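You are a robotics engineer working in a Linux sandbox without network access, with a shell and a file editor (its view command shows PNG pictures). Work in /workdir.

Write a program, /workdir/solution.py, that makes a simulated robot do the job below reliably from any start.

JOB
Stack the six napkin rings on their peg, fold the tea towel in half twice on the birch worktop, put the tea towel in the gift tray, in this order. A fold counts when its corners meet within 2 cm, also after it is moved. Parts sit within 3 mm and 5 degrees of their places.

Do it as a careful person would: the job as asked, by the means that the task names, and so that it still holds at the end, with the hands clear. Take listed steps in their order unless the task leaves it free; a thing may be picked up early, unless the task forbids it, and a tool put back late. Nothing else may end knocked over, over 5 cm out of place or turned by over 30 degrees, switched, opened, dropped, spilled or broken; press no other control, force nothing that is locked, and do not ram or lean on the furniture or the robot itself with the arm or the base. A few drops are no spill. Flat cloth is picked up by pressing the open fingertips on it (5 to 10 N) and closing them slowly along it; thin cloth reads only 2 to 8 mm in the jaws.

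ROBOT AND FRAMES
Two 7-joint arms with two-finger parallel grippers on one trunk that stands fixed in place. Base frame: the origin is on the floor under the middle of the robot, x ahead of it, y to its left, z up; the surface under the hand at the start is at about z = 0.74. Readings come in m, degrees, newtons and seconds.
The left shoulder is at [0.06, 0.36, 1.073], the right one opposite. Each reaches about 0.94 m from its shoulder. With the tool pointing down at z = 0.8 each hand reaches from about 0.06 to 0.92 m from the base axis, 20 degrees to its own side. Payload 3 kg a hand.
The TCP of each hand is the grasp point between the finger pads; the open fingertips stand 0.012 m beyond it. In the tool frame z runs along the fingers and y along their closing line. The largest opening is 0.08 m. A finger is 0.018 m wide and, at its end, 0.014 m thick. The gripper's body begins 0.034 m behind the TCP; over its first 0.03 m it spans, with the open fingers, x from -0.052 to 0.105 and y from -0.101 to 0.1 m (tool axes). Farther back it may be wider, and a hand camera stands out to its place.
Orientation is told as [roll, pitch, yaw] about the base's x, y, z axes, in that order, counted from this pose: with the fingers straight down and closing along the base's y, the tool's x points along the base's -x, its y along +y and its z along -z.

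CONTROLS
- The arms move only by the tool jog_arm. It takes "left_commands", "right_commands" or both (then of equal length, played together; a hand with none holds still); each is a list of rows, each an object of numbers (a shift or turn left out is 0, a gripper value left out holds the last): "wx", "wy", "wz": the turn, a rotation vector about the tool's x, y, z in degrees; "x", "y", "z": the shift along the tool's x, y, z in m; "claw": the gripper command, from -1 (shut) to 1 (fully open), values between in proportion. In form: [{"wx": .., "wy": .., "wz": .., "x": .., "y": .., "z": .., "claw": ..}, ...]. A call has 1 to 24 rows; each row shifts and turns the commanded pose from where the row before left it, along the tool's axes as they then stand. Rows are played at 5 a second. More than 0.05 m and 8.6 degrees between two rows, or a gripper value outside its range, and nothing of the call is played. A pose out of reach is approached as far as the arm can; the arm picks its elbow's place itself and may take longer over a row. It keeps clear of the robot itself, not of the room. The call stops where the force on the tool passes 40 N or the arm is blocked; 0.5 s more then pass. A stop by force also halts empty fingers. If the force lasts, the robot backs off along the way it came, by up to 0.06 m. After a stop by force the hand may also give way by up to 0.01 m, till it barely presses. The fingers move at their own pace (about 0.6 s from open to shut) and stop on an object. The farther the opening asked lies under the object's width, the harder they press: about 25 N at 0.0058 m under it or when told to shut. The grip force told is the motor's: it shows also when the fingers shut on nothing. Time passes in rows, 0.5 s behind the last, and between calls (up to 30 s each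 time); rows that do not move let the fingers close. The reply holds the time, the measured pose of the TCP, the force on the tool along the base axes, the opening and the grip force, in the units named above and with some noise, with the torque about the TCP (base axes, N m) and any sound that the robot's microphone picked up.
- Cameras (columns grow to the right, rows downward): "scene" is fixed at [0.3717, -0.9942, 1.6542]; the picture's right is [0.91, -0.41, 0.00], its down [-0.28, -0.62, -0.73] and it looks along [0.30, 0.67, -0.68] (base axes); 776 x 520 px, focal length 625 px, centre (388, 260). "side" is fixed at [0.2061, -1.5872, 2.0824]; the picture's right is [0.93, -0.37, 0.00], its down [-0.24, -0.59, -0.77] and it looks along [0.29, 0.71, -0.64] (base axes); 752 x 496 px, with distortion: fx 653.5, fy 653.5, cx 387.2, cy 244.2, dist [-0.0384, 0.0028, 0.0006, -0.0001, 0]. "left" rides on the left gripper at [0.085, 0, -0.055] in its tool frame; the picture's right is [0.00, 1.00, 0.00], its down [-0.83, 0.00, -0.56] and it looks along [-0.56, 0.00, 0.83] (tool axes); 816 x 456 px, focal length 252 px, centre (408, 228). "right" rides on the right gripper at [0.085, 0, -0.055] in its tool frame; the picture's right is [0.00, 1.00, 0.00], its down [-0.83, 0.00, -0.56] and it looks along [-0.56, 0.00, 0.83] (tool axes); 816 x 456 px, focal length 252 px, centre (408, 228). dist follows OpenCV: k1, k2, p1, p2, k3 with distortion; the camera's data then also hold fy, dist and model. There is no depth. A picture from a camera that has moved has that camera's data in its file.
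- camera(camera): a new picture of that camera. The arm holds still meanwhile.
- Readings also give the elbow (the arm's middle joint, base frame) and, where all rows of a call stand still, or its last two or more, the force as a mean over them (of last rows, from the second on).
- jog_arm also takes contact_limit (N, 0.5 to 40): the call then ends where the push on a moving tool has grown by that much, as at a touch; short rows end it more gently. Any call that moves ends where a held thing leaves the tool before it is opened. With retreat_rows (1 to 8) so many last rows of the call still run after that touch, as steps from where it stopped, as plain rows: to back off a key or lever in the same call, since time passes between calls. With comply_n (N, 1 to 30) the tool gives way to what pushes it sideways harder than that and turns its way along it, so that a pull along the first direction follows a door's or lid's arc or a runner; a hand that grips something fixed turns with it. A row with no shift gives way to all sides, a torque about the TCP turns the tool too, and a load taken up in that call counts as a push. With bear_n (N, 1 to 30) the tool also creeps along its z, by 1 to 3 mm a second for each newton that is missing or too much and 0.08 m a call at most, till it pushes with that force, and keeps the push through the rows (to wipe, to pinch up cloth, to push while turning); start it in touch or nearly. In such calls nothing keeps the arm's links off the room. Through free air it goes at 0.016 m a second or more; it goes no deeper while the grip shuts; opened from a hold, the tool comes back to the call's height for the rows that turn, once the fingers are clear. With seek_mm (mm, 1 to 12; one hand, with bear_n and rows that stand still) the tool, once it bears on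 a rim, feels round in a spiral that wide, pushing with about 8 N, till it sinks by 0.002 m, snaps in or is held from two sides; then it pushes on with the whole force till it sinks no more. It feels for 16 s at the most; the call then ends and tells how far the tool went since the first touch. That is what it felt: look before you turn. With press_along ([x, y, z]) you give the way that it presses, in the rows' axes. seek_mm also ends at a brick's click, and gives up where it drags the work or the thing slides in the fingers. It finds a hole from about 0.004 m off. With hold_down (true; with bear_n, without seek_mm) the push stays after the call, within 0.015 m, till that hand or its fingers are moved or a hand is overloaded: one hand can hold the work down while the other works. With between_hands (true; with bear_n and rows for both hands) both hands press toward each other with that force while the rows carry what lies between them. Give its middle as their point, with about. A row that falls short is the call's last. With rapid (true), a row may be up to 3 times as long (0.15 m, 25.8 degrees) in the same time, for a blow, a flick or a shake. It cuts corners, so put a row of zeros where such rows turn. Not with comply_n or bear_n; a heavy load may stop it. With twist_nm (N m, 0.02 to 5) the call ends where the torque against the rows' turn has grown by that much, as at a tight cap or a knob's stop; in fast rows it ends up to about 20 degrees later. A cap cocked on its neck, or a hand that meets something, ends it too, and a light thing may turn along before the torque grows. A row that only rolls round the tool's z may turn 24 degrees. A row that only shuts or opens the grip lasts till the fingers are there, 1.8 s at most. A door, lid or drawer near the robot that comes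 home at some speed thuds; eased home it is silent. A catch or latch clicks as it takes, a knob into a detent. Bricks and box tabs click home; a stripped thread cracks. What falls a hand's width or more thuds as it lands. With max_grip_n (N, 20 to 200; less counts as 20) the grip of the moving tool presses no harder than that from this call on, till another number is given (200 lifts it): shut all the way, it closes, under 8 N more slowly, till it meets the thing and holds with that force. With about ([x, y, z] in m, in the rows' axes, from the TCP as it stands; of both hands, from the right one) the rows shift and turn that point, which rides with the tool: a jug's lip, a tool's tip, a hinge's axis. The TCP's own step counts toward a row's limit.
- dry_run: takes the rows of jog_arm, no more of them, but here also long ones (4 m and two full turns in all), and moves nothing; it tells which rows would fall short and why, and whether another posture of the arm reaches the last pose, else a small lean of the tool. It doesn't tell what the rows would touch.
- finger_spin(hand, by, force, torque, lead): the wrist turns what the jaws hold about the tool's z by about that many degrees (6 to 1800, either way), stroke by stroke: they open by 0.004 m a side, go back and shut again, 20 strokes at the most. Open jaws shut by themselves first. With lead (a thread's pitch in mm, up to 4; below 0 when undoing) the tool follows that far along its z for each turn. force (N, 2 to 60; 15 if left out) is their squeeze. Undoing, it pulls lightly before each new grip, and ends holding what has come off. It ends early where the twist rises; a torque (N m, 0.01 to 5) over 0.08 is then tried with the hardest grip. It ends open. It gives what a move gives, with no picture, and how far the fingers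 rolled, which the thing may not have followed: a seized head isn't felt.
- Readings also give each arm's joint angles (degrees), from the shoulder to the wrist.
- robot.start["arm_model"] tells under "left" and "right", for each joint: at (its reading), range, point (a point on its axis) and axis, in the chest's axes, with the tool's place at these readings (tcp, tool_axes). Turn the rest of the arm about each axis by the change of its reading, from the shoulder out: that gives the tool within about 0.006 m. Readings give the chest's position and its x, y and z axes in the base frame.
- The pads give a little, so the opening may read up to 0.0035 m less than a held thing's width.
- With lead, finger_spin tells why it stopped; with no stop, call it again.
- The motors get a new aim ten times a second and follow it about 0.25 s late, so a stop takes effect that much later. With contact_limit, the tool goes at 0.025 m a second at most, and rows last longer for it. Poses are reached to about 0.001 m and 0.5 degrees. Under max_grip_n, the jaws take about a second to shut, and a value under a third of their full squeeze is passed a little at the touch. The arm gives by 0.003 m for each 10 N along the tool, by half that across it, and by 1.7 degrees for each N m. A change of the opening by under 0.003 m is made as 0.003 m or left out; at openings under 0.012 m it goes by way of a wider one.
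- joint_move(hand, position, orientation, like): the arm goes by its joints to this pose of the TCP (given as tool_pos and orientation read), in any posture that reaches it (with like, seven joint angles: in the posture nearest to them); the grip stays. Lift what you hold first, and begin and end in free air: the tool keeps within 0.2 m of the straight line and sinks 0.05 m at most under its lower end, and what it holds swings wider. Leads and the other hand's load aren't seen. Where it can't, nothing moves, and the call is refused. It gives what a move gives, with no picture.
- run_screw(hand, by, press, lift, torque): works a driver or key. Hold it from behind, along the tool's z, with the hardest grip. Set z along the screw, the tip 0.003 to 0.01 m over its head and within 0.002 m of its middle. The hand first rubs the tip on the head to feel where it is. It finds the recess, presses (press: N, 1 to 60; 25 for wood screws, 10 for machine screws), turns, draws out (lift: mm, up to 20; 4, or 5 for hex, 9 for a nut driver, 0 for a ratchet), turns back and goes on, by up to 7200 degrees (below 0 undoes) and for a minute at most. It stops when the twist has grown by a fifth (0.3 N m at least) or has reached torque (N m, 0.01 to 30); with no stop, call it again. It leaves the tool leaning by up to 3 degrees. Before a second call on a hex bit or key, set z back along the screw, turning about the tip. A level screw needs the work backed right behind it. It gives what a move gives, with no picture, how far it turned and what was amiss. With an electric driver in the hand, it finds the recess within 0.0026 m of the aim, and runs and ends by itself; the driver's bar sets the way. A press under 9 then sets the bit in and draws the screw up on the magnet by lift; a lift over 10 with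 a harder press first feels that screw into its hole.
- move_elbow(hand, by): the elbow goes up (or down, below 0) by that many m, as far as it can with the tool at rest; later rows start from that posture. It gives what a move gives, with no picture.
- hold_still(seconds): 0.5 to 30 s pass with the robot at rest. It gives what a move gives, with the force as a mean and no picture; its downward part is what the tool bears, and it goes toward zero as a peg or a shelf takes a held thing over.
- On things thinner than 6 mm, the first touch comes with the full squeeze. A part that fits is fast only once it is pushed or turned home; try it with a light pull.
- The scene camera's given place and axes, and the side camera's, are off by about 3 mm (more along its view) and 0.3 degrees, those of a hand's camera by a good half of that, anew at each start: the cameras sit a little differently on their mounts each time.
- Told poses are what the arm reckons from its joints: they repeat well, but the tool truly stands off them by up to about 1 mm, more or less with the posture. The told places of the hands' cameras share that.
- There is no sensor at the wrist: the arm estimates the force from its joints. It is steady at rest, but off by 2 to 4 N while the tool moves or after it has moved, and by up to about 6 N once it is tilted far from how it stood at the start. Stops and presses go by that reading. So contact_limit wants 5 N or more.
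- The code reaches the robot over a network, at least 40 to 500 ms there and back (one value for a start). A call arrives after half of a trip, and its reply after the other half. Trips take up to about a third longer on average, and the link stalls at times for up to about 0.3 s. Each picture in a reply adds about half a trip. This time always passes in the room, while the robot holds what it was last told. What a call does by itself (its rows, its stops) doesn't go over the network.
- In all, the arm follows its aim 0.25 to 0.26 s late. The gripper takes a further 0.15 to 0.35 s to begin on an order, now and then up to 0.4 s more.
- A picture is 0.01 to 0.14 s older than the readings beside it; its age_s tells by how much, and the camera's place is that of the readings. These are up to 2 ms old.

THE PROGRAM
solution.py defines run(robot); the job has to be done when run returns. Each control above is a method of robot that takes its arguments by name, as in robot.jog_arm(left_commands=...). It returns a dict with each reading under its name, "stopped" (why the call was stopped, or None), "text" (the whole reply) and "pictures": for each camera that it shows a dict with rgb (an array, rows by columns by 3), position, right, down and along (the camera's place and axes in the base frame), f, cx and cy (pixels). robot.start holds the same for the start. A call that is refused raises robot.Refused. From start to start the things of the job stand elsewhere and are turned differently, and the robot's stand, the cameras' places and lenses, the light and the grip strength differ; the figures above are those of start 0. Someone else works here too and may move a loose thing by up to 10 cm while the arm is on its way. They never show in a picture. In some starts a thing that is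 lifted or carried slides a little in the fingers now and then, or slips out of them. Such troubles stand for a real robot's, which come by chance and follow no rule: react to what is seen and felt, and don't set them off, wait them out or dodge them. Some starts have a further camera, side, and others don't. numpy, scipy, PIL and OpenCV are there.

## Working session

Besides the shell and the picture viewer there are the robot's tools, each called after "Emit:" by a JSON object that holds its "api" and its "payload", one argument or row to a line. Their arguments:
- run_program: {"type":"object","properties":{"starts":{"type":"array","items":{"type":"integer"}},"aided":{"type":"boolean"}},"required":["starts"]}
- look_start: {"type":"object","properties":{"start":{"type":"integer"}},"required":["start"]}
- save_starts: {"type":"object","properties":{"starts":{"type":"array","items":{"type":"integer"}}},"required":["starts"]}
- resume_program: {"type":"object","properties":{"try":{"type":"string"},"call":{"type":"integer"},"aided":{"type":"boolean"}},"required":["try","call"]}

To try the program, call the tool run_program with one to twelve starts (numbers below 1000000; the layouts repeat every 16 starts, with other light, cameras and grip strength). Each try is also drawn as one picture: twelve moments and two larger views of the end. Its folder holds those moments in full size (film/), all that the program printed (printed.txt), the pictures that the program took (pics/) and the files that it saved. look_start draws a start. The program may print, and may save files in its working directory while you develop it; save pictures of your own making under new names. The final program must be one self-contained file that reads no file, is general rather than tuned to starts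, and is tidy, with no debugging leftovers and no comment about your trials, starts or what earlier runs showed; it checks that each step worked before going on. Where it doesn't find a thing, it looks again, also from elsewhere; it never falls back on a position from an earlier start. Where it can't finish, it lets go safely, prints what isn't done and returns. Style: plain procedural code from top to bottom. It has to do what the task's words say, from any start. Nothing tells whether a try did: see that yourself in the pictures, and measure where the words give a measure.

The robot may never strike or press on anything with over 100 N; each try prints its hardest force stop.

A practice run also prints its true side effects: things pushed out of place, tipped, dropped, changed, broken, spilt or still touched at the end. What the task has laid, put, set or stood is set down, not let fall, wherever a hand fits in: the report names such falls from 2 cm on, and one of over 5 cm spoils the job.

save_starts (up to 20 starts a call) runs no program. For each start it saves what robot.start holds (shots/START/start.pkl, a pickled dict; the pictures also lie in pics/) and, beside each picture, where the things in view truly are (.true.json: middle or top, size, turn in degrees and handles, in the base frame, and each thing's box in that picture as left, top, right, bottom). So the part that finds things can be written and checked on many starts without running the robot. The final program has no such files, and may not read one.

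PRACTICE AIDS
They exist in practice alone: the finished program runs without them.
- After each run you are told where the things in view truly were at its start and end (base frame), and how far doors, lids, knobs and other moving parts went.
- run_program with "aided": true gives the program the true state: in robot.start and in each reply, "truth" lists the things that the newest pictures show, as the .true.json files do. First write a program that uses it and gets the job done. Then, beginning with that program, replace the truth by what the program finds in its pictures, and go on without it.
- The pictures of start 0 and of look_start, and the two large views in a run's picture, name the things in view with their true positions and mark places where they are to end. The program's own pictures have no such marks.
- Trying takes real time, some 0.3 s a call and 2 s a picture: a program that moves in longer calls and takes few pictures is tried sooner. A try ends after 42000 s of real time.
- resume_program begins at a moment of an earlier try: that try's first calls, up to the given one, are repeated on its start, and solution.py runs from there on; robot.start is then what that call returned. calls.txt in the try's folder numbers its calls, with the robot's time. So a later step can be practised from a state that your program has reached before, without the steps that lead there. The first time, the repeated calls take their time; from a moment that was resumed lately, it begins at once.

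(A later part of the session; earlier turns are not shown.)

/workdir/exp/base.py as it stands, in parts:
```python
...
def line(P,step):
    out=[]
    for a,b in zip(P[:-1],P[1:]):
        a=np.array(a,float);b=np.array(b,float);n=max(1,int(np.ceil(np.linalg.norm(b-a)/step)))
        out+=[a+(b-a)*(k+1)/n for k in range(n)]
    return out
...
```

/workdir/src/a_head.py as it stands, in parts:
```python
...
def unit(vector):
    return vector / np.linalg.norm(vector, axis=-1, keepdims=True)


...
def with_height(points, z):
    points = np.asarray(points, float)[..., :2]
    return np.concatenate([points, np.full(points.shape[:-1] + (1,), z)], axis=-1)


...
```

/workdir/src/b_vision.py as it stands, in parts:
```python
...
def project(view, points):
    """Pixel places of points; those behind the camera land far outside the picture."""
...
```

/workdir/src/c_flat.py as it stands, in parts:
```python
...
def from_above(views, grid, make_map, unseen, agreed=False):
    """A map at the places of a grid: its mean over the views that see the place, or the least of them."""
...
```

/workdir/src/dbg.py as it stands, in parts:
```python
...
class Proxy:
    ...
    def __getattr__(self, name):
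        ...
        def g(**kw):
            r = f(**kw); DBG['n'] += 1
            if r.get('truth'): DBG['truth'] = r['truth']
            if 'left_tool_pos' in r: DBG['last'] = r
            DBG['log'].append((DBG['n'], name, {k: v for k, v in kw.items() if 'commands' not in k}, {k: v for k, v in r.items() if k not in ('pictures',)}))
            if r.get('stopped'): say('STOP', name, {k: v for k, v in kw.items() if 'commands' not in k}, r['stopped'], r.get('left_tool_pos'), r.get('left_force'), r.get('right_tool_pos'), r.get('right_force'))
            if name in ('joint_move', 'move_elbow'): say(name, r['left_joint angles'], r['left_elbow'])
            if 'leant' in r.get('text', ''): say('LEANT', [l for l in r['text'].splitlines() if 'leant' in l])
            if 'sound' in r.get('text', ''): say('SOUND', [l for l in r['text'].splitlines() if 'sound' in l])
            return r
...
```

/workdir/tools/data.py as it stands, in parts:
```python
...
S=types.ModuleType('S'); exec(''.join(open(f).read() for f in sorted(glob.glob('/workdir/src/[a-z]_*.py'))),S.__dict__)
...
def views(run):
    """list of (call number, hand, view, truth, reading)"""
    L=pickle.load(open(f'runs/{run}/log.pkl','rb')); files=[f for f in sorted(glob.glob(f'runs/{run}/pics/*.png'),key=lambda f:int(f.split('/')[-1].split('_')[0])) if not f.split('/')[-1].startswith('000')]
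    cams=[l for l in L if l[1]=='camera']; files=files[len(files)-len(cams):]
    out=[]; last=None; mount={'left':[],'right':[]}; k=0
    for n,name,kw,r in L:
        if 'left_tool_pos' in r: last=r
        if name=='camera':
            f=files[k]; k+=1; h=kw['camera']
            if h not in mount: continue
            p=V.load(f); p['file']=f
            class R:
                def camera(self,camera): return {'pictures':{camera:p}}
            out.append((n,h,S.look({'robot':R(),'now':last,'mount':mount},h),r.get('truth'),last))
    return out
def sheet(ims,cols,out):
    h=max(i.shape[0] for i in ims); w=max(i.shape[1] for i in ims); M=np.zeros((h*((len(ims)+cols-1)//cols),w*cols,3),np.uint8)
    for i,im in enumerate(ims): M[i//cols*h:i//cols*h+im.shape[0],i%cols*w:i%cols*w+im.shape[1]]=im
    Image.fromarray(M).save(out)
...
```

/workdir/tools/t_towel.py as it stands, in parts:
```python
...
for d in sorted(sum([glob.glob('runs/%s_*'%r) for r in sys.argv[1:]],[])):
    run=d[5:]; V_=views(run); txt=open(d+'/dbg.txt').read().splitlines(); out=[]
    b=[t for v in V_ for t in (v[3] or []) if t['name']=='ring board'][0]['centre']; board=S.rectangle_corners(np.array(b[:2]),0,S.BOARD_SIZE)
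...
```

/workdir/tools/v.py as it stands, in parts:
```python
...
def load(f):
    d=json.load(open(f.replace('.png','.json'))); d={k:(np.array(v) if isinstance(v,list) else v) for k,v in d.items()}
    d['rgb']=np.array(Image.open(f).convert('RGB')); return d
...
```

View /workdir/view/a.png

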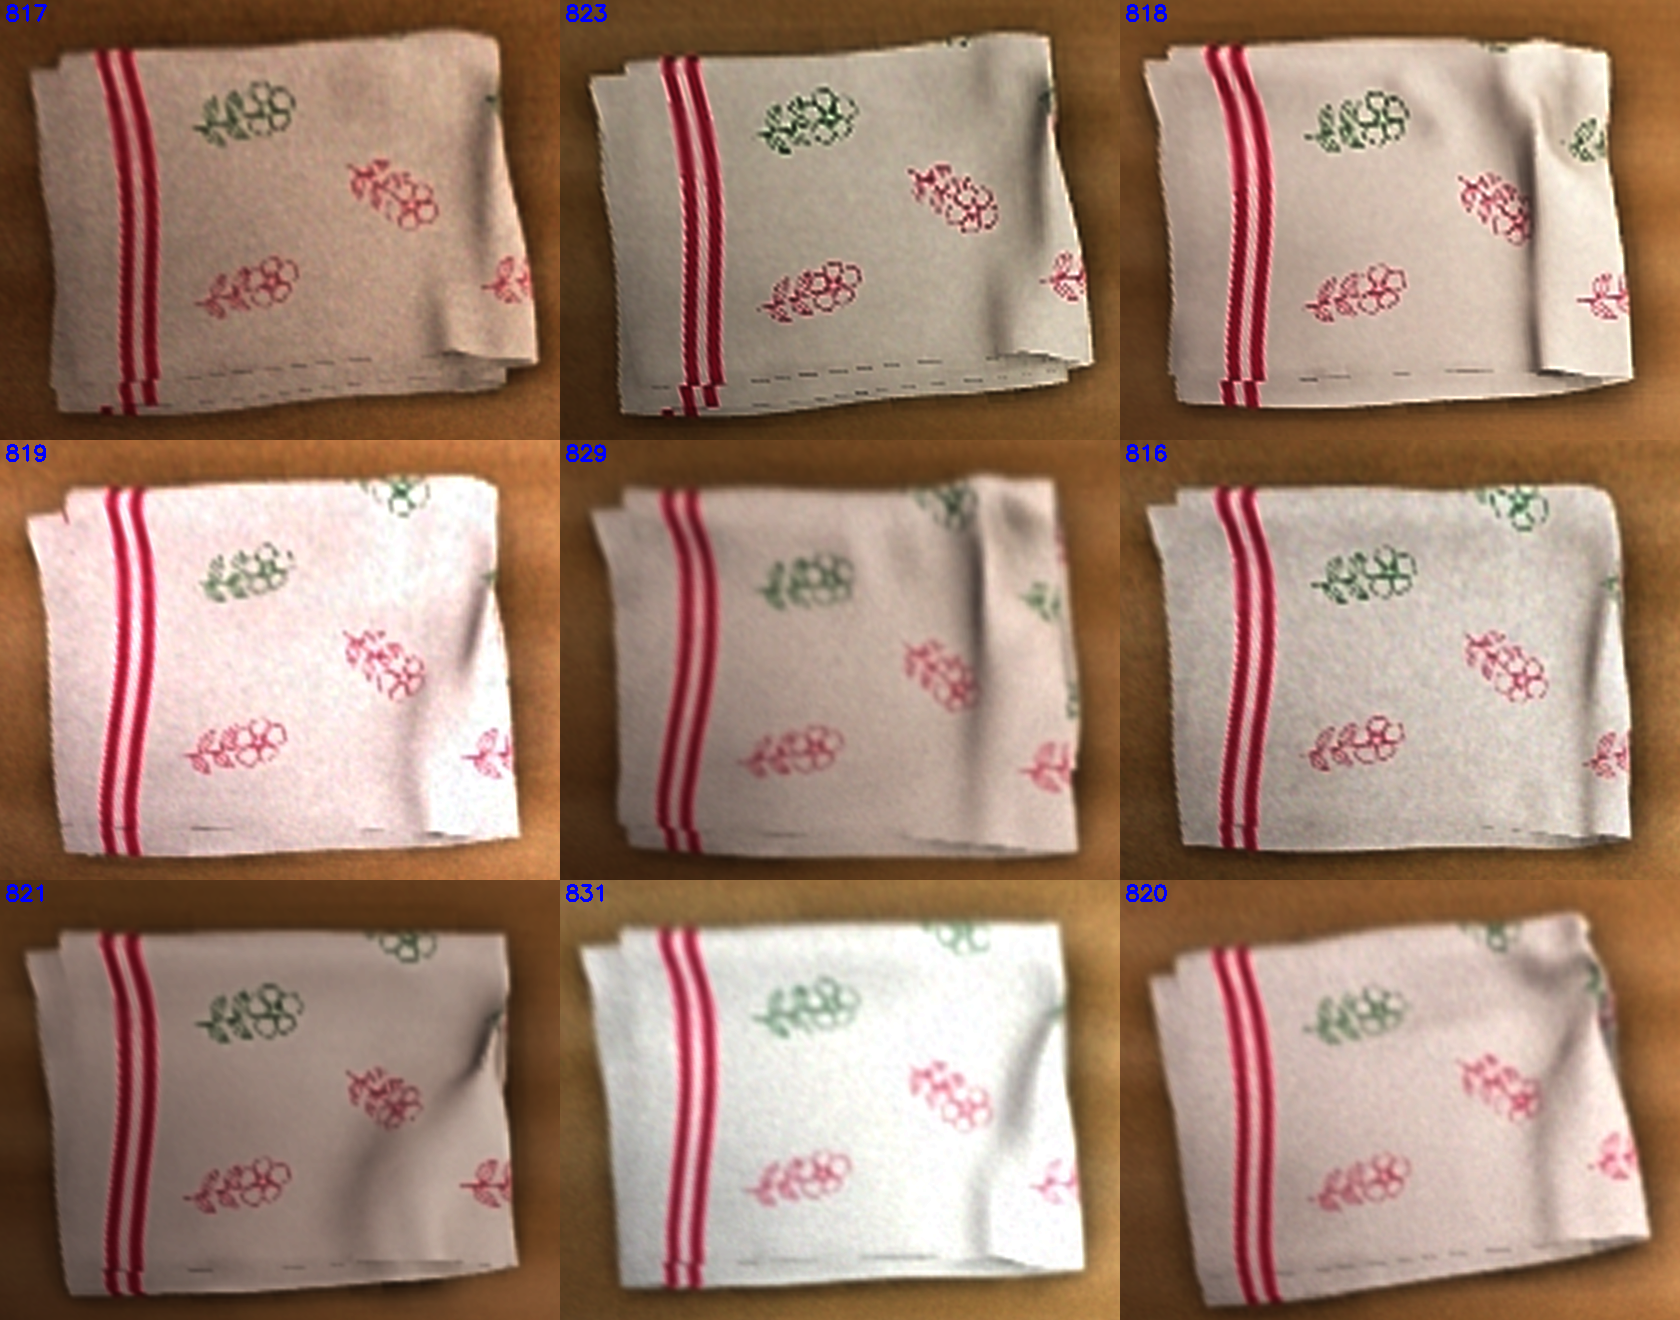

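```bash
cd /workdir; cat > /tmp/v2.py <<'EOF'
import sys,glob,re
sys.path.insert(0,'tools')
from data import *
out=[]
for run in sys.argv[1:]:
    L=open('runs/'+run+'/dbg.txt').read().splitlines()
    k=[i for i,l in enumerate(L) if 'see [336, 230]' in l][-1]; n=int(L[k][1:].split()[0])
    r=[l for l in L if 'REL free' in l][-1]; si=np.array(eval(re.search(r'side (\[.*?\])',r).group(1))); s=(si[0]+si[3]-si[1]-si[2])/2
    log=pickle.load(open('runs/'+run+'/log.pkl','rb')); pr=[x for x in log if x[0]>n and x[2].get('bear_n')==10][0][3]
    Lp,Rp=np.array(pr['left_tool_pos'])[:2],np.array(pr['right_tool_pos'])[:2]
    Vs=views(run); vs=[v for v in Vs if v[0]<=n][-2:]; hov=[v for v in Vs if v[0]>n][:2]
    u=S.unit(Lp-Rp); x=np.array([u[1],-u[0]])
    a,b=np.meshgrid(np.arange(.19,-.19,-.001),np.arange(.23,-.06,-.001),indexing='ij'); g=S.with_height(Rp+a[...,None]*x+b[...,None]*u,.743)
    view=vs[1][2]; px=S.project(view,g).astype('f4'); t=cv2.remap(view['rgb'],px[...,0],px[...,1],cv2.INTER_CUBIC)
    cl=S.from_above([v[2] for v in vs],g,S.cloth_map,0.,agreed=True)>.55
    def mid(bb):
        col=int(round((.23-bb)*1000)); rows=[np.flatnonzero(cl[:,c]) for c in range(col-3,col+4)]; f=np.median([190-r[0] for r in rows]); nr=np.median([190-r[-1] for r in rows]); return '%4.1f/%d'%((f+nr)/2,f-nr)
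    red=S.from_above([view],g,lambda v:-v['red'],0.); w=np.clip(red-.12,0,None)*(abs(a)<.045)*(b>-.02)*(b<.06)
    print(run,'s %5.1f'%s,'mid at L',mid(np.linalg.norm(Lp-Rp)),'.1',mid(.1),'.04',mid(.04),'R',mid(0.),'flower',np.round(1000*np.array([(w*a).sum(),(w*b).sum()])/w.sum(),1))
    t=(255*(t/255.)**2.5).astype('u1'); cv2.line(t,(0,190),(289,190),(0,0,255),1); cv2.circle(t,(230,190),4,(0,0,255),1); cv2.putText(t,'%s %.1f'%(run[-3:],s),(5,16),0,.55,(0,0,255),2); out.append(t)
sheet(out,6,'view/a.png')
EOF
python3 /tmp/v2.py 027_start817 027_start823 025_start586 029_start906 027_start818 027_start827 029_start922 027_start822 027_start831 026_start812 025_start634 027_start821 027_start820 027_start816 025_start654 025_start606 027_start819 027_start829
```

```text
027_start817 s  15.5 mid at L  2.5/345 .1  2.5/347 .04 -0.5/343 R -2.0/344 flower [nan nan]
027_start823 s  15.5 mid at L  3.0/344 .1  2.0/346 .04 -0.5/341 R -1.5/341 flower [nan nan]/tmp/v2.py:19: RuntimeWarning: invalid value encountered in divide
  print(run,'s %5.1f'%s,'mid at L',mid(np.linalg.norm(Lp-Rp)),'.1',mid(.1),'.04',mid(.04),'R',mid(0.),'flower',np.round(1000*np.array([(w*a).sum(),(w*b).sum()])/w.sum(),1))
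Traceback (most recent call last):
  File "/tmp/v2.py", line 7, in <module>
    k=[i for i,l in enumerate(L) if 'see [336, 230]' in l][-1]; n=int(L[k][1:].split()[0])
      ~~~~~~~~~~~~~~~~~~~~~~~~~~~~~~~~~~~~~~~~~~~~~~~~~~~~^^^^
IndexError: list index out of range
```

View /workdir/view/a.png

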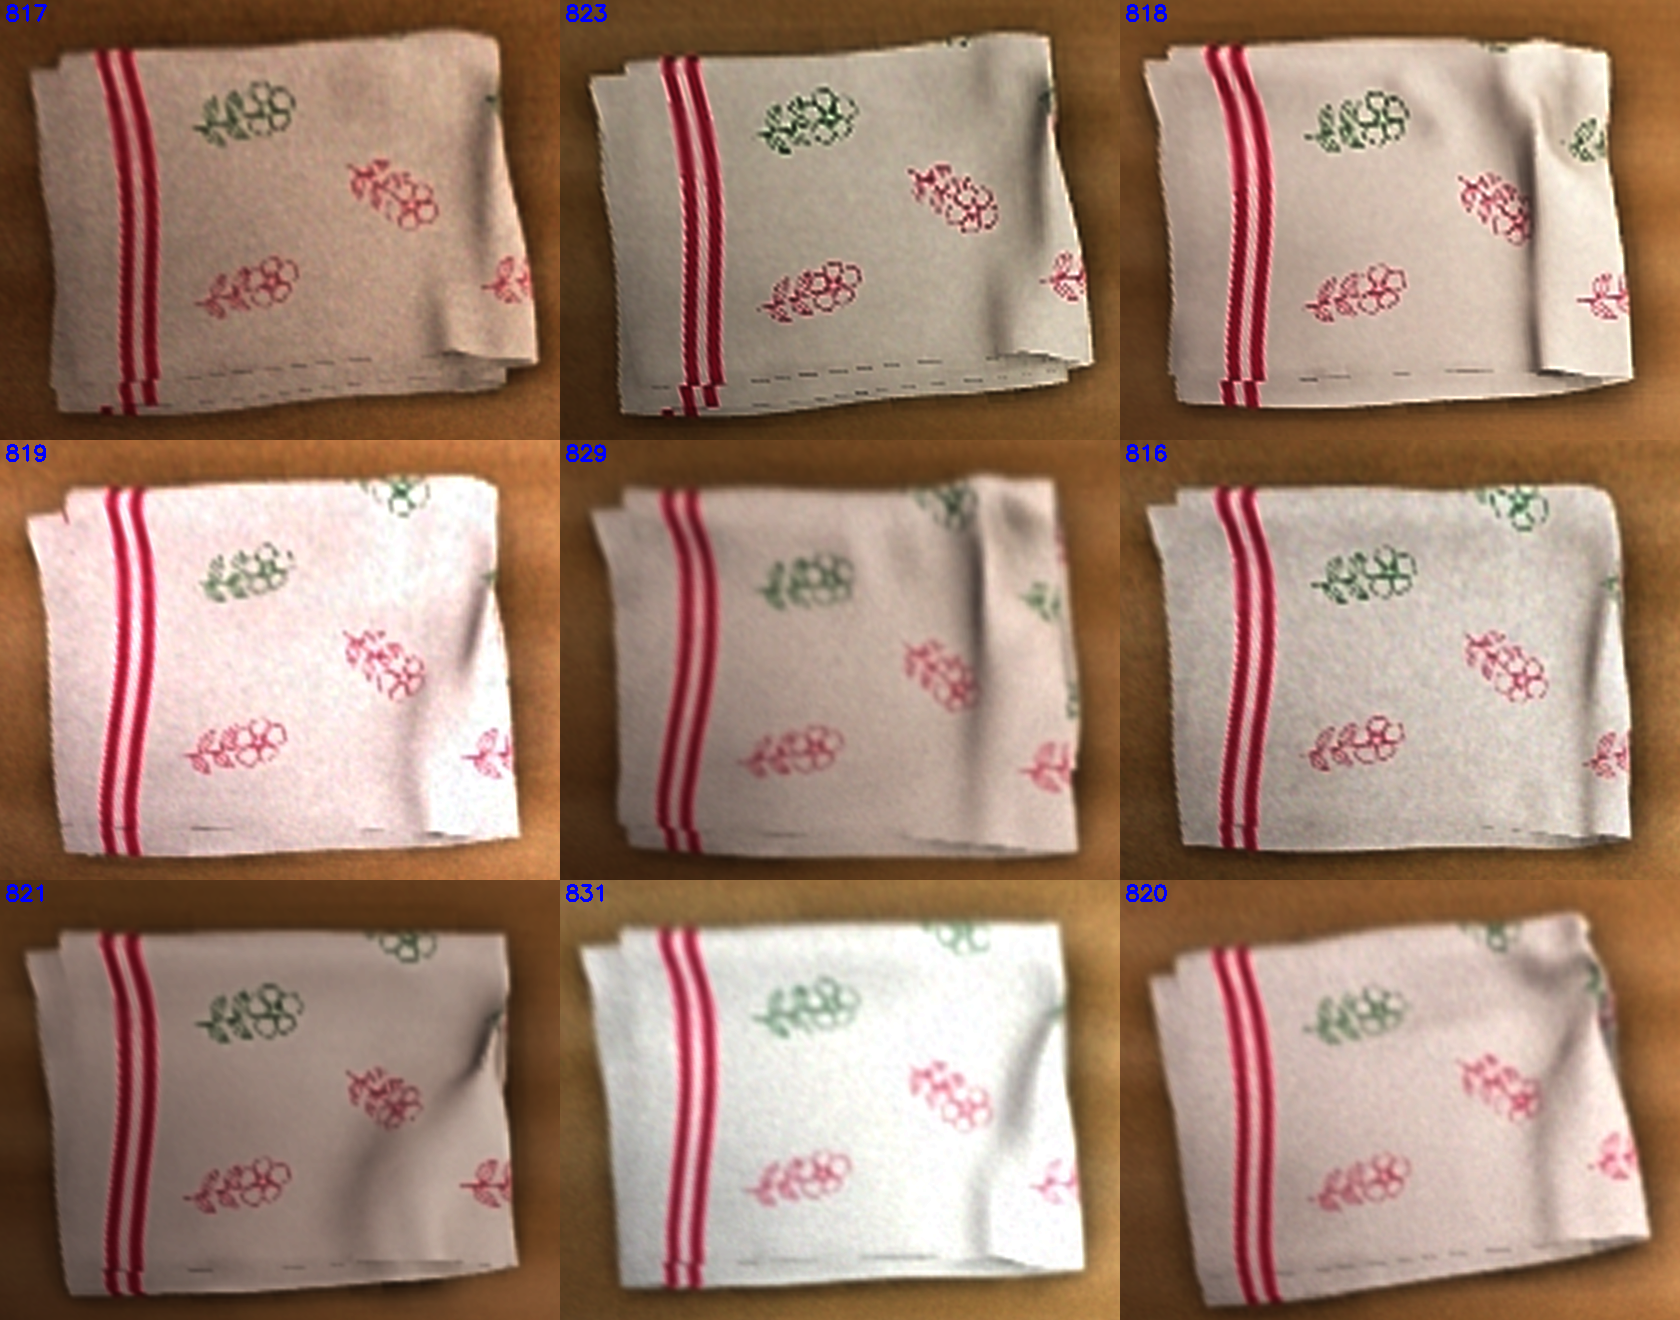

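```bash
cd /workdir; cat build.sh; wc -l src/*; cat src/a_head.py src/f_cloth.py src/g_towel.py src/z_run.py
```

```text
#!/bin/sh
cd /workdir
cat src/[a-z]_*.py > solution.py
if [ "$1" != final ]; then cat src/dbg.py >> solution.py; fi
if [ -n "$2" ]; then cat $2 >> solution.py; fi
python3 -c "import ast;ast.parse(open('solution.py').read())"; wc -l solution.py
   99 src/a_head.py
  251 src/b_vision.py
  166 src/c_flat.py
  154 src/d_motion.py
  116 src/dbg.py
  240 src/e_rings.py
  143 src/f_cloth.py
  212 src/g_towel.py
   36 src/z_run.py
 1417 total
"""Stack six napkin rings on their peg, fold the tea towel in half twice, lay it in the gift tray.

Lengths are in metres, angles in degrees, places in the robot's base frame.
"""
import itertools

import cv2
import numpy as np
from scipy import ndimage
from scipy.spatial.transform import Rotation

# ---------------------------------------------------------------- the things and the robot

TOP = 0.74                      # height of the worktop
BOARD_TOP = TOP + 0.009
RING_COUNT = 6
RING_RADIUS, RING_HEIGHT = 0.023, 0.018
PEG_HEIGHT, FOOT_RADIUS, FOOT_HEIGHT, SHAFT_RADIUS = 0.139, 0.038, 0.016, 0.0167
TOWEL_SIZE = np.array([0.336, 0.46])
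BOARD_SIZE = np.array([0.32, 0.16])
TRAY_SIZE = np.array([0.30, 0.25])
TRAY_HEIGHT = 0.025

# Turned bodies as circles: radius, height, and +1 on the outside or -1 in the bore.
RING = np.array([[0.0225, -0.009, 1], [0.0228, 0.0, 1], [0.0225, 0.009, 1],
                 [0.0182, -0.009, -1], [0.0182, 0.009, -1]])
PEG = np.array([[FOOT_RADIUS, 0.0, 1], [FOOT_RADIUS, FOOT_HEIGHT - 0.002, 1]]
               + [[SHAFT_RADIUS, h, 1] for h in np.linspace(0.024, 0.120, 17)]
               + [[0.0160, 0.126, 1], [0.0140, 0.132, 1], [0.0110, 0.136, 1], [0.0060, 0.1385, 1]])

UP = np.array([0.0, 0.0, 1.0])
FINGERS_DOWN = np.diag([-1.0, 1.0, -1.0])
TIP, PALM = 0.012, 0.034        # fingertips beyond the TCP, gripper body behind it
PALM_ROW = 425                  # below this row a hand camera sees its own palm
PAD_SEEN = np.array([0.04355, 0.0369, 0.0915])      # middle of an open pad in its camera's axes

# The hand as boxes in its own axes (low corner, high corner): body, camera.
HAND_BOXES = np.array([[[-0.052, -0.101, -0.3], [0.036, 0.101, -PALM]],
                       [[0.0, -0.032, -0.3], [0.105, 0.032, -PALM]]])


class GiveUp(Exception):
    """The job cannot be finished."""


# ---------------------------------------------------------------- geometry

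def unit(vector):
    return vector / np.linalg.norm(vector, axis=-1, keepdims=True)


def turn2(angle):
    c, s = np.cos(np.radians(angle)), np.sin(np.radians(angle))
    return np.array([[c, -s], [s, c]])


def swing(source, target):
    """The shortest turn that takes one direction into another."""
    normal = np.cross(source, target)
    angle = np.arctan2(np.linalg.norm(normal), source @ target)
    return Rotation.from_rotvec(normal / max(np.linalg.norm(normal), 1e-12) * angle).as_matrix()


def angle_between(a, b):
    return np.degrees(np.arccos(np.clip(a @ b, -1.0, 1.0)))


def with_height(points, z):
    points = np.asarray(points, float)[..., :2]
    return np.concatenate([points, np.full(points.shape[:-1] + (1,), z)], axis=-1)


def pose(place, yaw=0.0, lean=(0.0, 0.0)):
    """A hand's pose as six numbers: the TCP, the yaw, and how far its top leans toward x and y."""
    return np.array([*place, yaw, *lean], float)


def axes_of(hand_pose):
    yaw, lean_x, lean_y = hand_pose[3:]
    turn = Rotation.from_rotvec([-lean_y, lean_x, 0], degrees=True) * Rotation.from_euler('z', yaw, degrees=True)
    return turn.as_matrix() @ FINGERS_DOWN


def pose_of(place, axes):
    lean = swing(UP, -axes[:, 2])
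    upright = lean.T @ axes @ FINGERS_DOWN
    about = Rotation.from_matrix(lean).as_rotvec(degrees=True)
    return pose(place, np.degrees(np.arctan2(upright[1, 0], upright[0, 0])), (about[1], -about[0]))


def backed_off(hand_pose, distance):
    """The pose drawn back along the fingers."""
    return np.concatenate([hand_pose[:3] - distance * axes_of(hand_pose)[:, 2], hand_pose[3:]])


def at_height(hand_pose, z):
    return np.concatenate([hand_pose[:2], [z], hand_pose[3:]])


# ---------------------------------------------------------------- seeing and handling cloth

LOOK_HEIGHT, HOVER_HEIGHT, CLEAR_HEIGHT, TOUCH_HEIGHT = 1.08, TOP + 0.12, TOP + 0.05, TOP + 0.018
HALF_SIZE, PACKET_SIZE = TOWEL_SIZE * [1, 0.5], TOWEL_SIZE * 0.5


def abreast(middle, half_gap, angle, yaws, lean=0.0):
    """Poses of both hands either side of a point; at angle zero the left hand is on the left."""
    aside, ahead = with_height(turn2(angle) @ [0, half_gap], 0.0), turn2(angle) @ [lean, 0]
    return {'left': pose(middle + aside, angle + yaws[0], ahead), 'right': pose(middle - aside, angle + yaws[1], ahead)}


def look_down(cell, centre):
    """Views from both hands, side by side over a place."""
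    rise(cell, HANDS, TRAVEL_HEIGHT)
    straighten(cell)
    middle = with_height(np.clip(centre - [0.085, 0], [0.42, -0.12], [0.66, 0.14]), LOOK_HEIGHT)
    goal = abreast(middle, 0.15, 0.0, (0.0, 0.0))
    parted = {hand: at_height(hand_pose(cell, hand), LOOK_HEIGHT) for hand in HANDS}
    gap = max(0.3 - (parted['left'][1] - parted['right'][1]), 0.0)
    parted['left'][1] += gap / 2
    parted['right'][1] -= gap / 2
    travel(cell, {hand: [parted[hand], goal[hand]] for hand in HANDS}, width=0.08)
    return [look(cell, hand) for hand in HANDS]


def see_cloth(cell, near, size, tolerance, heading=0.0):
    """The towel, expected at that size near a place; looks from elsewhere if its corners do not fit the size."""
    found = []
    for shift in ((0.0, 0.0), (0.0, 0.03), (-0.04, -0.04), (0.04, 0.0)):
        cloth = find_cloth(look_down(cell, near + shift), cell['board'], size, heading)
        if cloth is None:
            continue
        if cloth['miss'] < tolerance and np.linalg.norm(cloth['centre'] - near) < 0.08:
            return cloth
        found.append(cloth)
        near = cloth['centre']
    if not found:
        raise GiveUp('the towel was not found lying flat at %d x %d cm' % tuple(100 * size))
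    return min(found, key=lambda cloth: cloth['miss'])


def see_tray(cell):
    rise(cell, ['right'], TRAVEL_HEIGHT)
    views = []
    for place in ((0.45, -0.38), (0.55, -0.45), (0.42, -0.25)):
        travel(cell, {'right': [pose((*place, LOOK_HEIGHT))]}, width=0.08)
        views.append(look(cell, 'right'))
        cell['tray'] = find_tray(views)
        if cell['tray']:
            return
    raise GiveUp('the gift tray was not found')


def free_stretch(cell):
    """The y of the tray's left edge and of the board's right edge, between which the worktop is free."""
    return rectangle_corners(*cell['tray'], TRAY_SIZE)[:, 1].max(), cell['board'][:, 1].min()


def hover(cell, places, width, cloth):
    """Bring hands from high up to just above their places; returns whether the cloth still lies as it was seen."""
    paths = {}
    for hand, place in places.items():
        now = hand_pose(cell, hand)
        paths[hand] = [np.array([place[0], now[1], now[2] - 0.04, *place[3:]]), at_height(place, HOVER_HEIGHT)]
    travel(cell, paths, width=width)
    return bare_share([look(cell, hand) for hand in places], cloth['corners']) < 0.04


def press(cell, places, force):
    """Set the fingertips on the cloth and bear on it; returns whether they got down to it."""
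    travel(cell, {hand: [at_height(place, CLEAR_HEIGHT)] for hand, place in places.items()}, step=0.03)
    move(cell, {hand: [at_height(place, TOUCH_HEIGHT)] for hand, place in places.items()}, step=0.01, contact_limit=12)
    play(cell, {hand: [{}] * 6 for hand in places}, bear_n=force)
    return all(hand_pose(cell, hand)[2] < TOP + 0.026 for hand in places)


def slide(cell, cloth, starts, ends):
    """Draw the cloth along the worktop under open fingertips; returns whether it was there to be drawn."""
    there = hover(cell, starts, 0.08, cloth) and press(cell, starts, 5)
    if there:
        move(cell, {hand: [at_height(end, hand_pose(cell, hand)[2])] for hand, end in ends.items()}, step=0.01, bear_n=5)
    rise(cell, ends, HOVER_HEIGHT)
    return there


def holds_cloth(cell, hands):
    return all(0.001 < opening(cell, hand) < 0.014 for hand in hands)


def pinch(cell, hands, force, drift=0.0):
    """Close the fingers slowly along the cloth; a drift of 1 or -1 keeps one of them on its spot."""
    for _ in range(4):
        rows = []
        for gap in np.arange(max(opening(cell, hand) for hand in hands) - 0.006, 0.011, -0.006):
            rows += [{'y': 0.003 * drift}] * abs(drift) + [{'claw': claw_for(gap)}]
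        if not play(cell, {hand: rows + [{'claw': -1.0}, {}] for hand in hands}, bear_n=force):
            break
    return holds_cloth(cell, hands)


def take_pleat(cell, cloth, places, width, force):
    """Gather a pleat in both hands; if that fails, smooth it out again and return False."""
    if not (hover(cell, places, width, cloth) and press(cell, places, force)):
        return False
    if pinch(cell, HANDS, force, 0):
        return True
    rows = [{'claw': claw_for(gap)} for gap in np.arange(width, 0.012, -0.008)[::-1]]
    play(cell, {hand: rows for hand in HANDS}, bear_n=force)
    return False


def draw(cell, paths, step=0.04):
    """Move hands that hold the towel through their poses, going on after a stop as long as they hold it."""
    for _ in range(3):
        arrived = move(cell, paths, step=step)
        if not holds_cloth(cell, paths):
            raise GiveUp('the towel slipped out of the fingers')
        if arrived:
            return
        hand, path = next(iter(paths.items()))
        reached = np.linalg.norm(np.array(path)[:, :3] - hand_pose(cell, hand)[:3], axis=1).argmin()
        paths = {hand: path[reached:] for hand, path in paths.items()}
    raise GiveUp('the towel cannot be carried to its place (%s)' % cell['now']['stopped'])


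def carry(cell, stations, half_gap, yaws, step):
    """Move both hands as if joined by a bar, through stations (x, y, z, angle, lean)."""
    stations = np.array(stations, float)
    way = []
    for begin, end in zip(stations[:-1], stations[1:]):
        length = np.linalg.norm((end - begin) * [1, 1, 1, np.radians(1.5 * half_gap), 0.003])
        way += [abreast(one[:3], half_gap, one[3], yaws, one[4]) for one in np.linspace(begin, end, int(length / step) + 2)[1:]]
    draw(cell, {hand: [poses[hand] for poses in way] for hand in HANDS})


def release_crease(cell, width, onward):
    """Open the fingers and take them off the crease in the direction of laying."""
    set_opening(cell, HANDS, width)
    beyond = {hand: hand_pose(cell, hand) + pose(onward) for hand in HANDS}
    travel(cell, {hand: [place, at_height(place, TOP + 0.06)] for hand, place in beyond.items()}, step=0.012)


# ---------------------------------------------------------------- freeing the towel

TUNE = dict(lean=60.0, off=-0.003, depth=0.156, back=0.0)


def survey_worktop(cell):
    """Find the wall, the peg, its board and the tray; returns the towel."""
    views = look_down(cell, np.array([0.5, 0.14]))
    for place in ((0.6, 0.14), (0.7, 0.14), (0.58, 0.02)):
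        views += look_down(cell, np.array(place))
        wall = worktop_edge(views[::2], 1)
        cell['peg'] = find_peg(views[-4::2], *RING_AREA, cell['stacked']) or cell['peg']
        cell['board'] = cell['peg'] and find_board(views, cell['peg'][0])
        if wall and cell['board'] is not None:
            break
    else:
        raise GiveUp('the peg on its board by the wall was not found')
    cell['wall'] = wall
    towel = find_cloth(views, cell['board'], TOWEL_SIZE, 0.0)
    see_tray(cell)
    return see_cloth(cell, towel['centre'] if towel else np.array(place), TOWEL_SIZE, 0.025)


def lift_peg(cell):
    """Raise the empty peg a few millimetres; returns the pose at which it was gripped, or None."""
    for _ in range(3):
        travel(cell, {'left': [at_height(over_peg(cell), LOOK_HEIGHT), over_peg(cell)]}, width=0.08)
        if not check_peg(cell, look(cell, 'left')):
            continue
        foot, axis = cell['peg']
        grasp = pose(foot + (PEG_HEIGHT - 0.024) * axis)
        travel(cell, {'left': [backed_off(grasp, 0.045)]}, width=0.06)
        if move(cell, {'left': [grasp]}, step=0.01, contact_limit=8):
            set_opening(cell, ['left'], 0.0)
            if abs(opening(cell, 'left') - 2 * SHAFT_RADIUS) < 0.005:
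                move(cell, {'left': [backed_off(grasp, 0.005)]}, step=0.003)
                return grasp
        set_opening(cell, ['left'], 0.06)
        rise(cell, ['left'], TRAVEL_HEIGHT)
    raise GiveUp('the peg cannot be lifted off the towel')


def set_peg_down(cell, grasp):
    move(cell, {'left': [backed_off(grasp, -0.002)]}, step=0.002, contact_limit=6)
    set_opening(cell, ['left'], 0.06)
    rise(cell, ['left'], TRAVEL_HEIGHT)


def under_peg(cell, towel):
    return inside(cell['peg'][0], rectangle_corners(towel['centre'], towel['yaw'], TOWEL_SIZE), FOOT_RADIUS + 0.012)


def free_towel(cell, towel):
    """Draw the towel lengthwise off the board, lifting the peg meanwhile if it stands on the towel."""
    for _ in range(4):
        tray_edge, board_edge = free_stretch(cell)
        frame = turn2(towel['yaw'])
        right_edge = rectangle_corners(towel['centre'], towel['yaw'], TOWEL_SIZE)[:, 1].min()
        distance = min(towel['centre'][1] - (tray_edge + board_edge) / 2, right_edge - tray_edge - 0.01) / frame[1, 1]
        if distance < 0.02:
            return towel
        grasp = lift_peg(cell) if under_peg(cell, towel) and not cell['stacked'] else None
        start, end = ({'right': pose(with_height(towel['centre'] + frame @ [0, -0.19 - more], TOP), towel['yaw'] + 90)}
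                      for more in (0.0, distance))
        drawn = slide(cell, towel, start, end)
        if grasp is not None:
            set_peg_down(cell, grasp)
        towel = see_cloth(cell, towel['centre'] - drawn * distance * frame[:, 1], TOWEL_SIZE, 0.025)
    raise GiveUp('the towel cannot be drawn off the board')


# ---------------------------------------------------------------- folding the towel

def work_line(cell):
    """The x along which the towel is folded: as near as the worktop's edge allows, so that both hands reach it."""
    return max(cell['near edge'] + 0.188, 0.535)


def square_towel(cell, towel):
    """Draw the towel by its near edge to where both hands reach all of it, turning it square; returns it as seen there."""
    for _ in range(4):
        goal = np.array([work_line(cell), np.clip(np.mean(free_stretch(cell)), *(towel['centre'][1] + [-0.03, 0.03]))])
        if np.abs(towel['centre'] - goal).max() < 0.025 and abs(towel['yaw']) < 5:
            return towel if towel['miss'] < 0.005 else see_cloth(cell, towel['centre'], TOWEL_SIZE, 0.005)
        left_now = (towel['centre'] + turn2(towel['yaw']) @ [-0.14, 0])[1]
        left = np.clip(cell['peg'][0][1] - 0.15 - max(left_now, goal[1]), 0.09, 0.16)
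        starts, ends = (abreast(with_height(centre + turn2(yaw) @ [-0.14, (left - 0.16) / 2], TOP), (left + 0.16) / 2, yaw, (0.0, 0.0))
                        for centre, yaw in ((towel['centre'], towel['yaw']), (goal, 0.0)))
        towel = see_cloth(cell, goal if slide(cell, towel, starts, ends) else towel['centre'], TOWEL_SIZE, 0.01)
    raise GiveUp('the towel cannot be laid square for folding')


def first_fold(cell, near):
    """Lift the towel by its middle line, so that its halves hang together, and lay it down again toward the right.

    The hands lean as the hems land, which keeps the upper half from coming out longer. Returns where the towel lies.
    """
    half_gap, yaws = 0.138, (90.0, 90.0)
    for _ in range(3):
        towel = square_towel(cell, free_towel(cell, see_cloth(cell, near, TOWEL_SIZE, 0.025)))
        near, angle = towel['centre'] + turn2(towel['yaw']) @ [0, -0.001], towel['yaw'] - 90
        if take_pleat(cell, towel, abreast(with_height(near, TOP), half_gap, angle, yaws), 0.04, 7):
            break
    else:
        raise GiveUp('the towel cannot be picked up for the first fold')
    x, y = work_line(cell), min(free_stretch(cell)[1], cell['peg'][0][1] - 0.09, 0.21)
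    lean, high = TUNE['lean'], TOP + 0.255
    lay = [(x, y - onward, TOP + height, -90, leaning) for onward, height, leaning in
           ((0.0, 0.24, lean), (0.095, 0.205, lean), (0.205, 0.12, 20), (0.265, 0.05, 0), (0.28, 0.027, 0))]
    carry(cell, [(*near, TOP + 0.014, angle, 0), (*near, high, angle, 0)], half_gap, yaws, 0.018)
    carry(cell, [(*near, high, angle, 0), (x, y, high, -90, lean), lay[0]], half_gap, yaws, 0.012)
    cell['now'] = cell['robot'].hold_still(seconds=1.5)
    carry(cell, lay, half_gap, yaws, 0.018)
    release_crease(cell, 0.02, (0.0, -0.03, 0.0))
    return np.array([x, y - 0.185])


def second_fold(cell, near):
    """The same across the first fold, laid down away from the robot. Returns where the towel lies."""
    half_gap, yaws = 0.088, (-90.0, 90.0)
    for _ in range(3):
        towel = see_cloth(cell, near, HALF_SIZE, 0.012)
        if towel['miss'] > 0.03:
            raise GiveUp('the halves of the towel do not meet after the first fold')
        far, close = towel['corners'][2:]
        angle = np.degrees(np.arctan2(*(far - close)[::-1]))
        near = (far + close) / 2 + turn2(angle) @ [TUNE['off'], -0.025 - half_gap]
        if take_pleat(cell, towel, abreast(with_height(near, TOP), half_gap, angle, yaws), 0.08, 10):
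            break
    else:
        raise GiveUp('the towel cannot be picked up for the second fold')
    x, y, high = work_line(cell) - 0.125, near[1], TOP + 0.185
    lay = [(x + onward, y, TOP + height, 0, 0) for onward, height in ((0.0, 0.185), (0.12, 0.14), (0.23, 0.06), (0.27, 0.025))]
    carry(cell, [(*near, TOP + 0.014, angle, 0), (*near, high, angle, 0), lay[0]], half_gap, yaws, 0.014)
    cell['now'] = cell['robot'].hold_still(seconds=1.0)
    carry(cell, lay, half_gap, yaws, 0.016)
    release_crease(cell, 0.035, (0.035, 0.0, 0.005))
    return np.array([x + 0.2, y])


# ---------------------------------------------------------------- putting the towel in the tray

def see_packet(cell, near, heading):
    """The folded towel as the right hand sees it; its yaw points from its hems to its last crease."""
    rise(cell, ['right'], TRAVEL_HEIGHT)
    for shift in ((-0.09, 0.05), (-0.12, 0.0), (-0.05, -0.06)):
        travel(cell, {'right': [pose((*(near + shift), LOOK_HEIGHT - 0.03))]}, width=0.08)
        views = [look(cell, 'right')]
        packet = find_cloth(views, cell['board'], PACKET_SIZE, heading)
        if packet and np.linalg.norm(packet['centre'] - near) < 0.08:
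            return packet
        near = packet['centre'] if packet else near
    raise GiveUp('the folded towel was not found')


def lay_before_tray(cell, packet):
    """Slide the folded towel until its last crease faces the tray's long wall; returns it as seen there."""
    for _ in range(4):
        see_tray(cell)
        centre, heading = cell['tray'][0], cell['tray'][1] - 90
        goal = centre - 0.275 * turn2(heading)[:, 0]
        if np.linalg.norm(packet['centre'] - goal) < 0.018 and abs(packet['yaw'] - heading) < 7:
            return packet
        start, end = ({'right': pose(with_height(middle - 0.01 * turn2(yaw)[:, 0], TOP), yaw)}
                      for middle, yaw in ((packet['centre'], packet['yaw']), (goal, heading)))
        if slide(cell, packet, start, end):
            packet = see_packet(cell, goal, heading)
        else:
            packet = see_packet(cell, packet['centre'], packet['yaw'])
    raise GiveUp('the folded towel cannot be slid to the tray')


def put_in_tray(cell, packet):
    """Take the folded towel by its last crease and draw it over the tray's wall and down into it."""
    travel(cell, {'left': [pose((0.55, 0.3, LOOK_HEIGHT))]})
    for depth in TUNE['depth'] - np.array([0.0, 0.006, 0.012, 0.018]):
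        packet = lay_before_tray(cell, packet)
        offsets = (packet['outline'] - packet['centre']) @ turn2(packet['yaw'])
        hems = np.median(offsets[(np.abs(offsets[:, 1]) < 0.08) & (offsets[:, 0] < -0.04), 0])
        spot = packet['centre'] + turn2(packet['yaw']) @ [hems + depth + 0.0225, 0]
        place = {'right': pose(with_height(spot, TOP), packet['yaw'] + 90)}
        if hover(cell, place, 0.045, packet) and press(cell, place, 9) and pinch(cell, ['right'], 9, 1):
            break
        set_opening(cell, ['right'], 0.03)
        packet = see_packet(cell, packet['centre'], packet['yaw'])
    else:
        raise GiveUp('the folded towel cannot be picked up')
    centre, heading = cell['tray'][0], cell['tray'][1] - 90
    ahead, last = turn2(heading)[:, 0], depth - 0.078
    path = [pose(with_height(centre + onward * ahead, TOP + height), heading + 90, TUNE['back'] * share * ahead)
            for onward, height, share in ((-0.09, 0.06, 1), (last - 0.05, 0.05, 1), (last, 0.028, 0))]
    draw(cell, {'right': [at_height(hand_pose(cell, 'right'), TOP + 0.06)] + path}, step=0.01)
    set_opening(cell, ['right'], 0.03)
    settle_in_tray(cell)


def settle_in_tray(cell):
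    """Check that all of the towel lies inside the tray, and draw it to the middle if it does not."""
    for _ in range(3):
        see_tray(cell)
        centre, heading = cell['tray'][0], cell['tray'][1] - 90
        packet = see_packet(cell, centre, heading)
        if inside(packet['corners'], rectangle_corners(*cell['tray'], TRAY_SIZE), 0.0).all():
            return
        start, end = ({'right': pose(with_height(middle, TOP), yaw)}
                      for middle, yaw in ((packet['centre'], packet['yaw']), (centre, heading)))
        if not inside(packet['centre'], rectangle_corners(*cell['tray'], TRAY_SIZE), -0.06):
            break
        slide(cell, packet, start, end)
    raise GiveUp('the towel does not lie wholly inside the tray')


# ---------------------------------------------------------------- the job

def let_go(cell):
    """Set down whatever the hands hold, open them and draw them up."""
    holding = [hand for hand in HANDS if 0.001 < opening(cell, hand) < 0.05 and cell['now'][hand + '_grip_force'] > 5]
    if holding:
        move(cell, {hand: [at_height(hand_pose(cell, hand), TOP + 0.022)] for hand in holding}, contact_limit=6)
        set_opening(cell, holding, 0.06)
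    for hand in HANDS:
        now = hand_pose(cell, hand)
        move(cell, {hand: [at_height(now, max(now[2], TRAVEL_HEIGHT))]}, step=0.02)


def run(robot):
    cell = {'robot': robot, 'now': robot.start, 'mount': {'left': [], 'right': []},
            'wall': np.inf, 'near edge': None, 'board': None, 'tray': None, 'peg': None, 'stacked': 0, 'rings': []}
    to_do = ['stacking the rings', 'folding the towel', 'putting the towel in the tray']
    try:
        travel(cell, {'right': [pose((0.5, -0.2, LOOK_HEIGHT))]})
        free_towel(cell, survey_worktop(cell))

        travel(cell, {'right': [pose((0.48, -0.35, LOOK_HEIGHT))]})
        stack_rings(cell)
        to_do.pop(0)

        towel = survey_worktop(cell)
        packet = see_cloth(cell, second_fold(cell, first_fold(cell, towel['centre'])), PACKET_SIZE, 0.025)
        if packet['miss'] > 0.04:
            raise GiveUp('the corners of the towel do not meet after the second fold')
        to_do.pop(0)

        put_in_tray(cell, packet)
        print('Done: the rings are on the peg and the folded towel lies in the tray.')
    except (GiveUp, robot.Refused) as trouble:
        let_go(cell)
        print('Not done: %s, because %s.' % (', '.join(to_do), trouble))
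```

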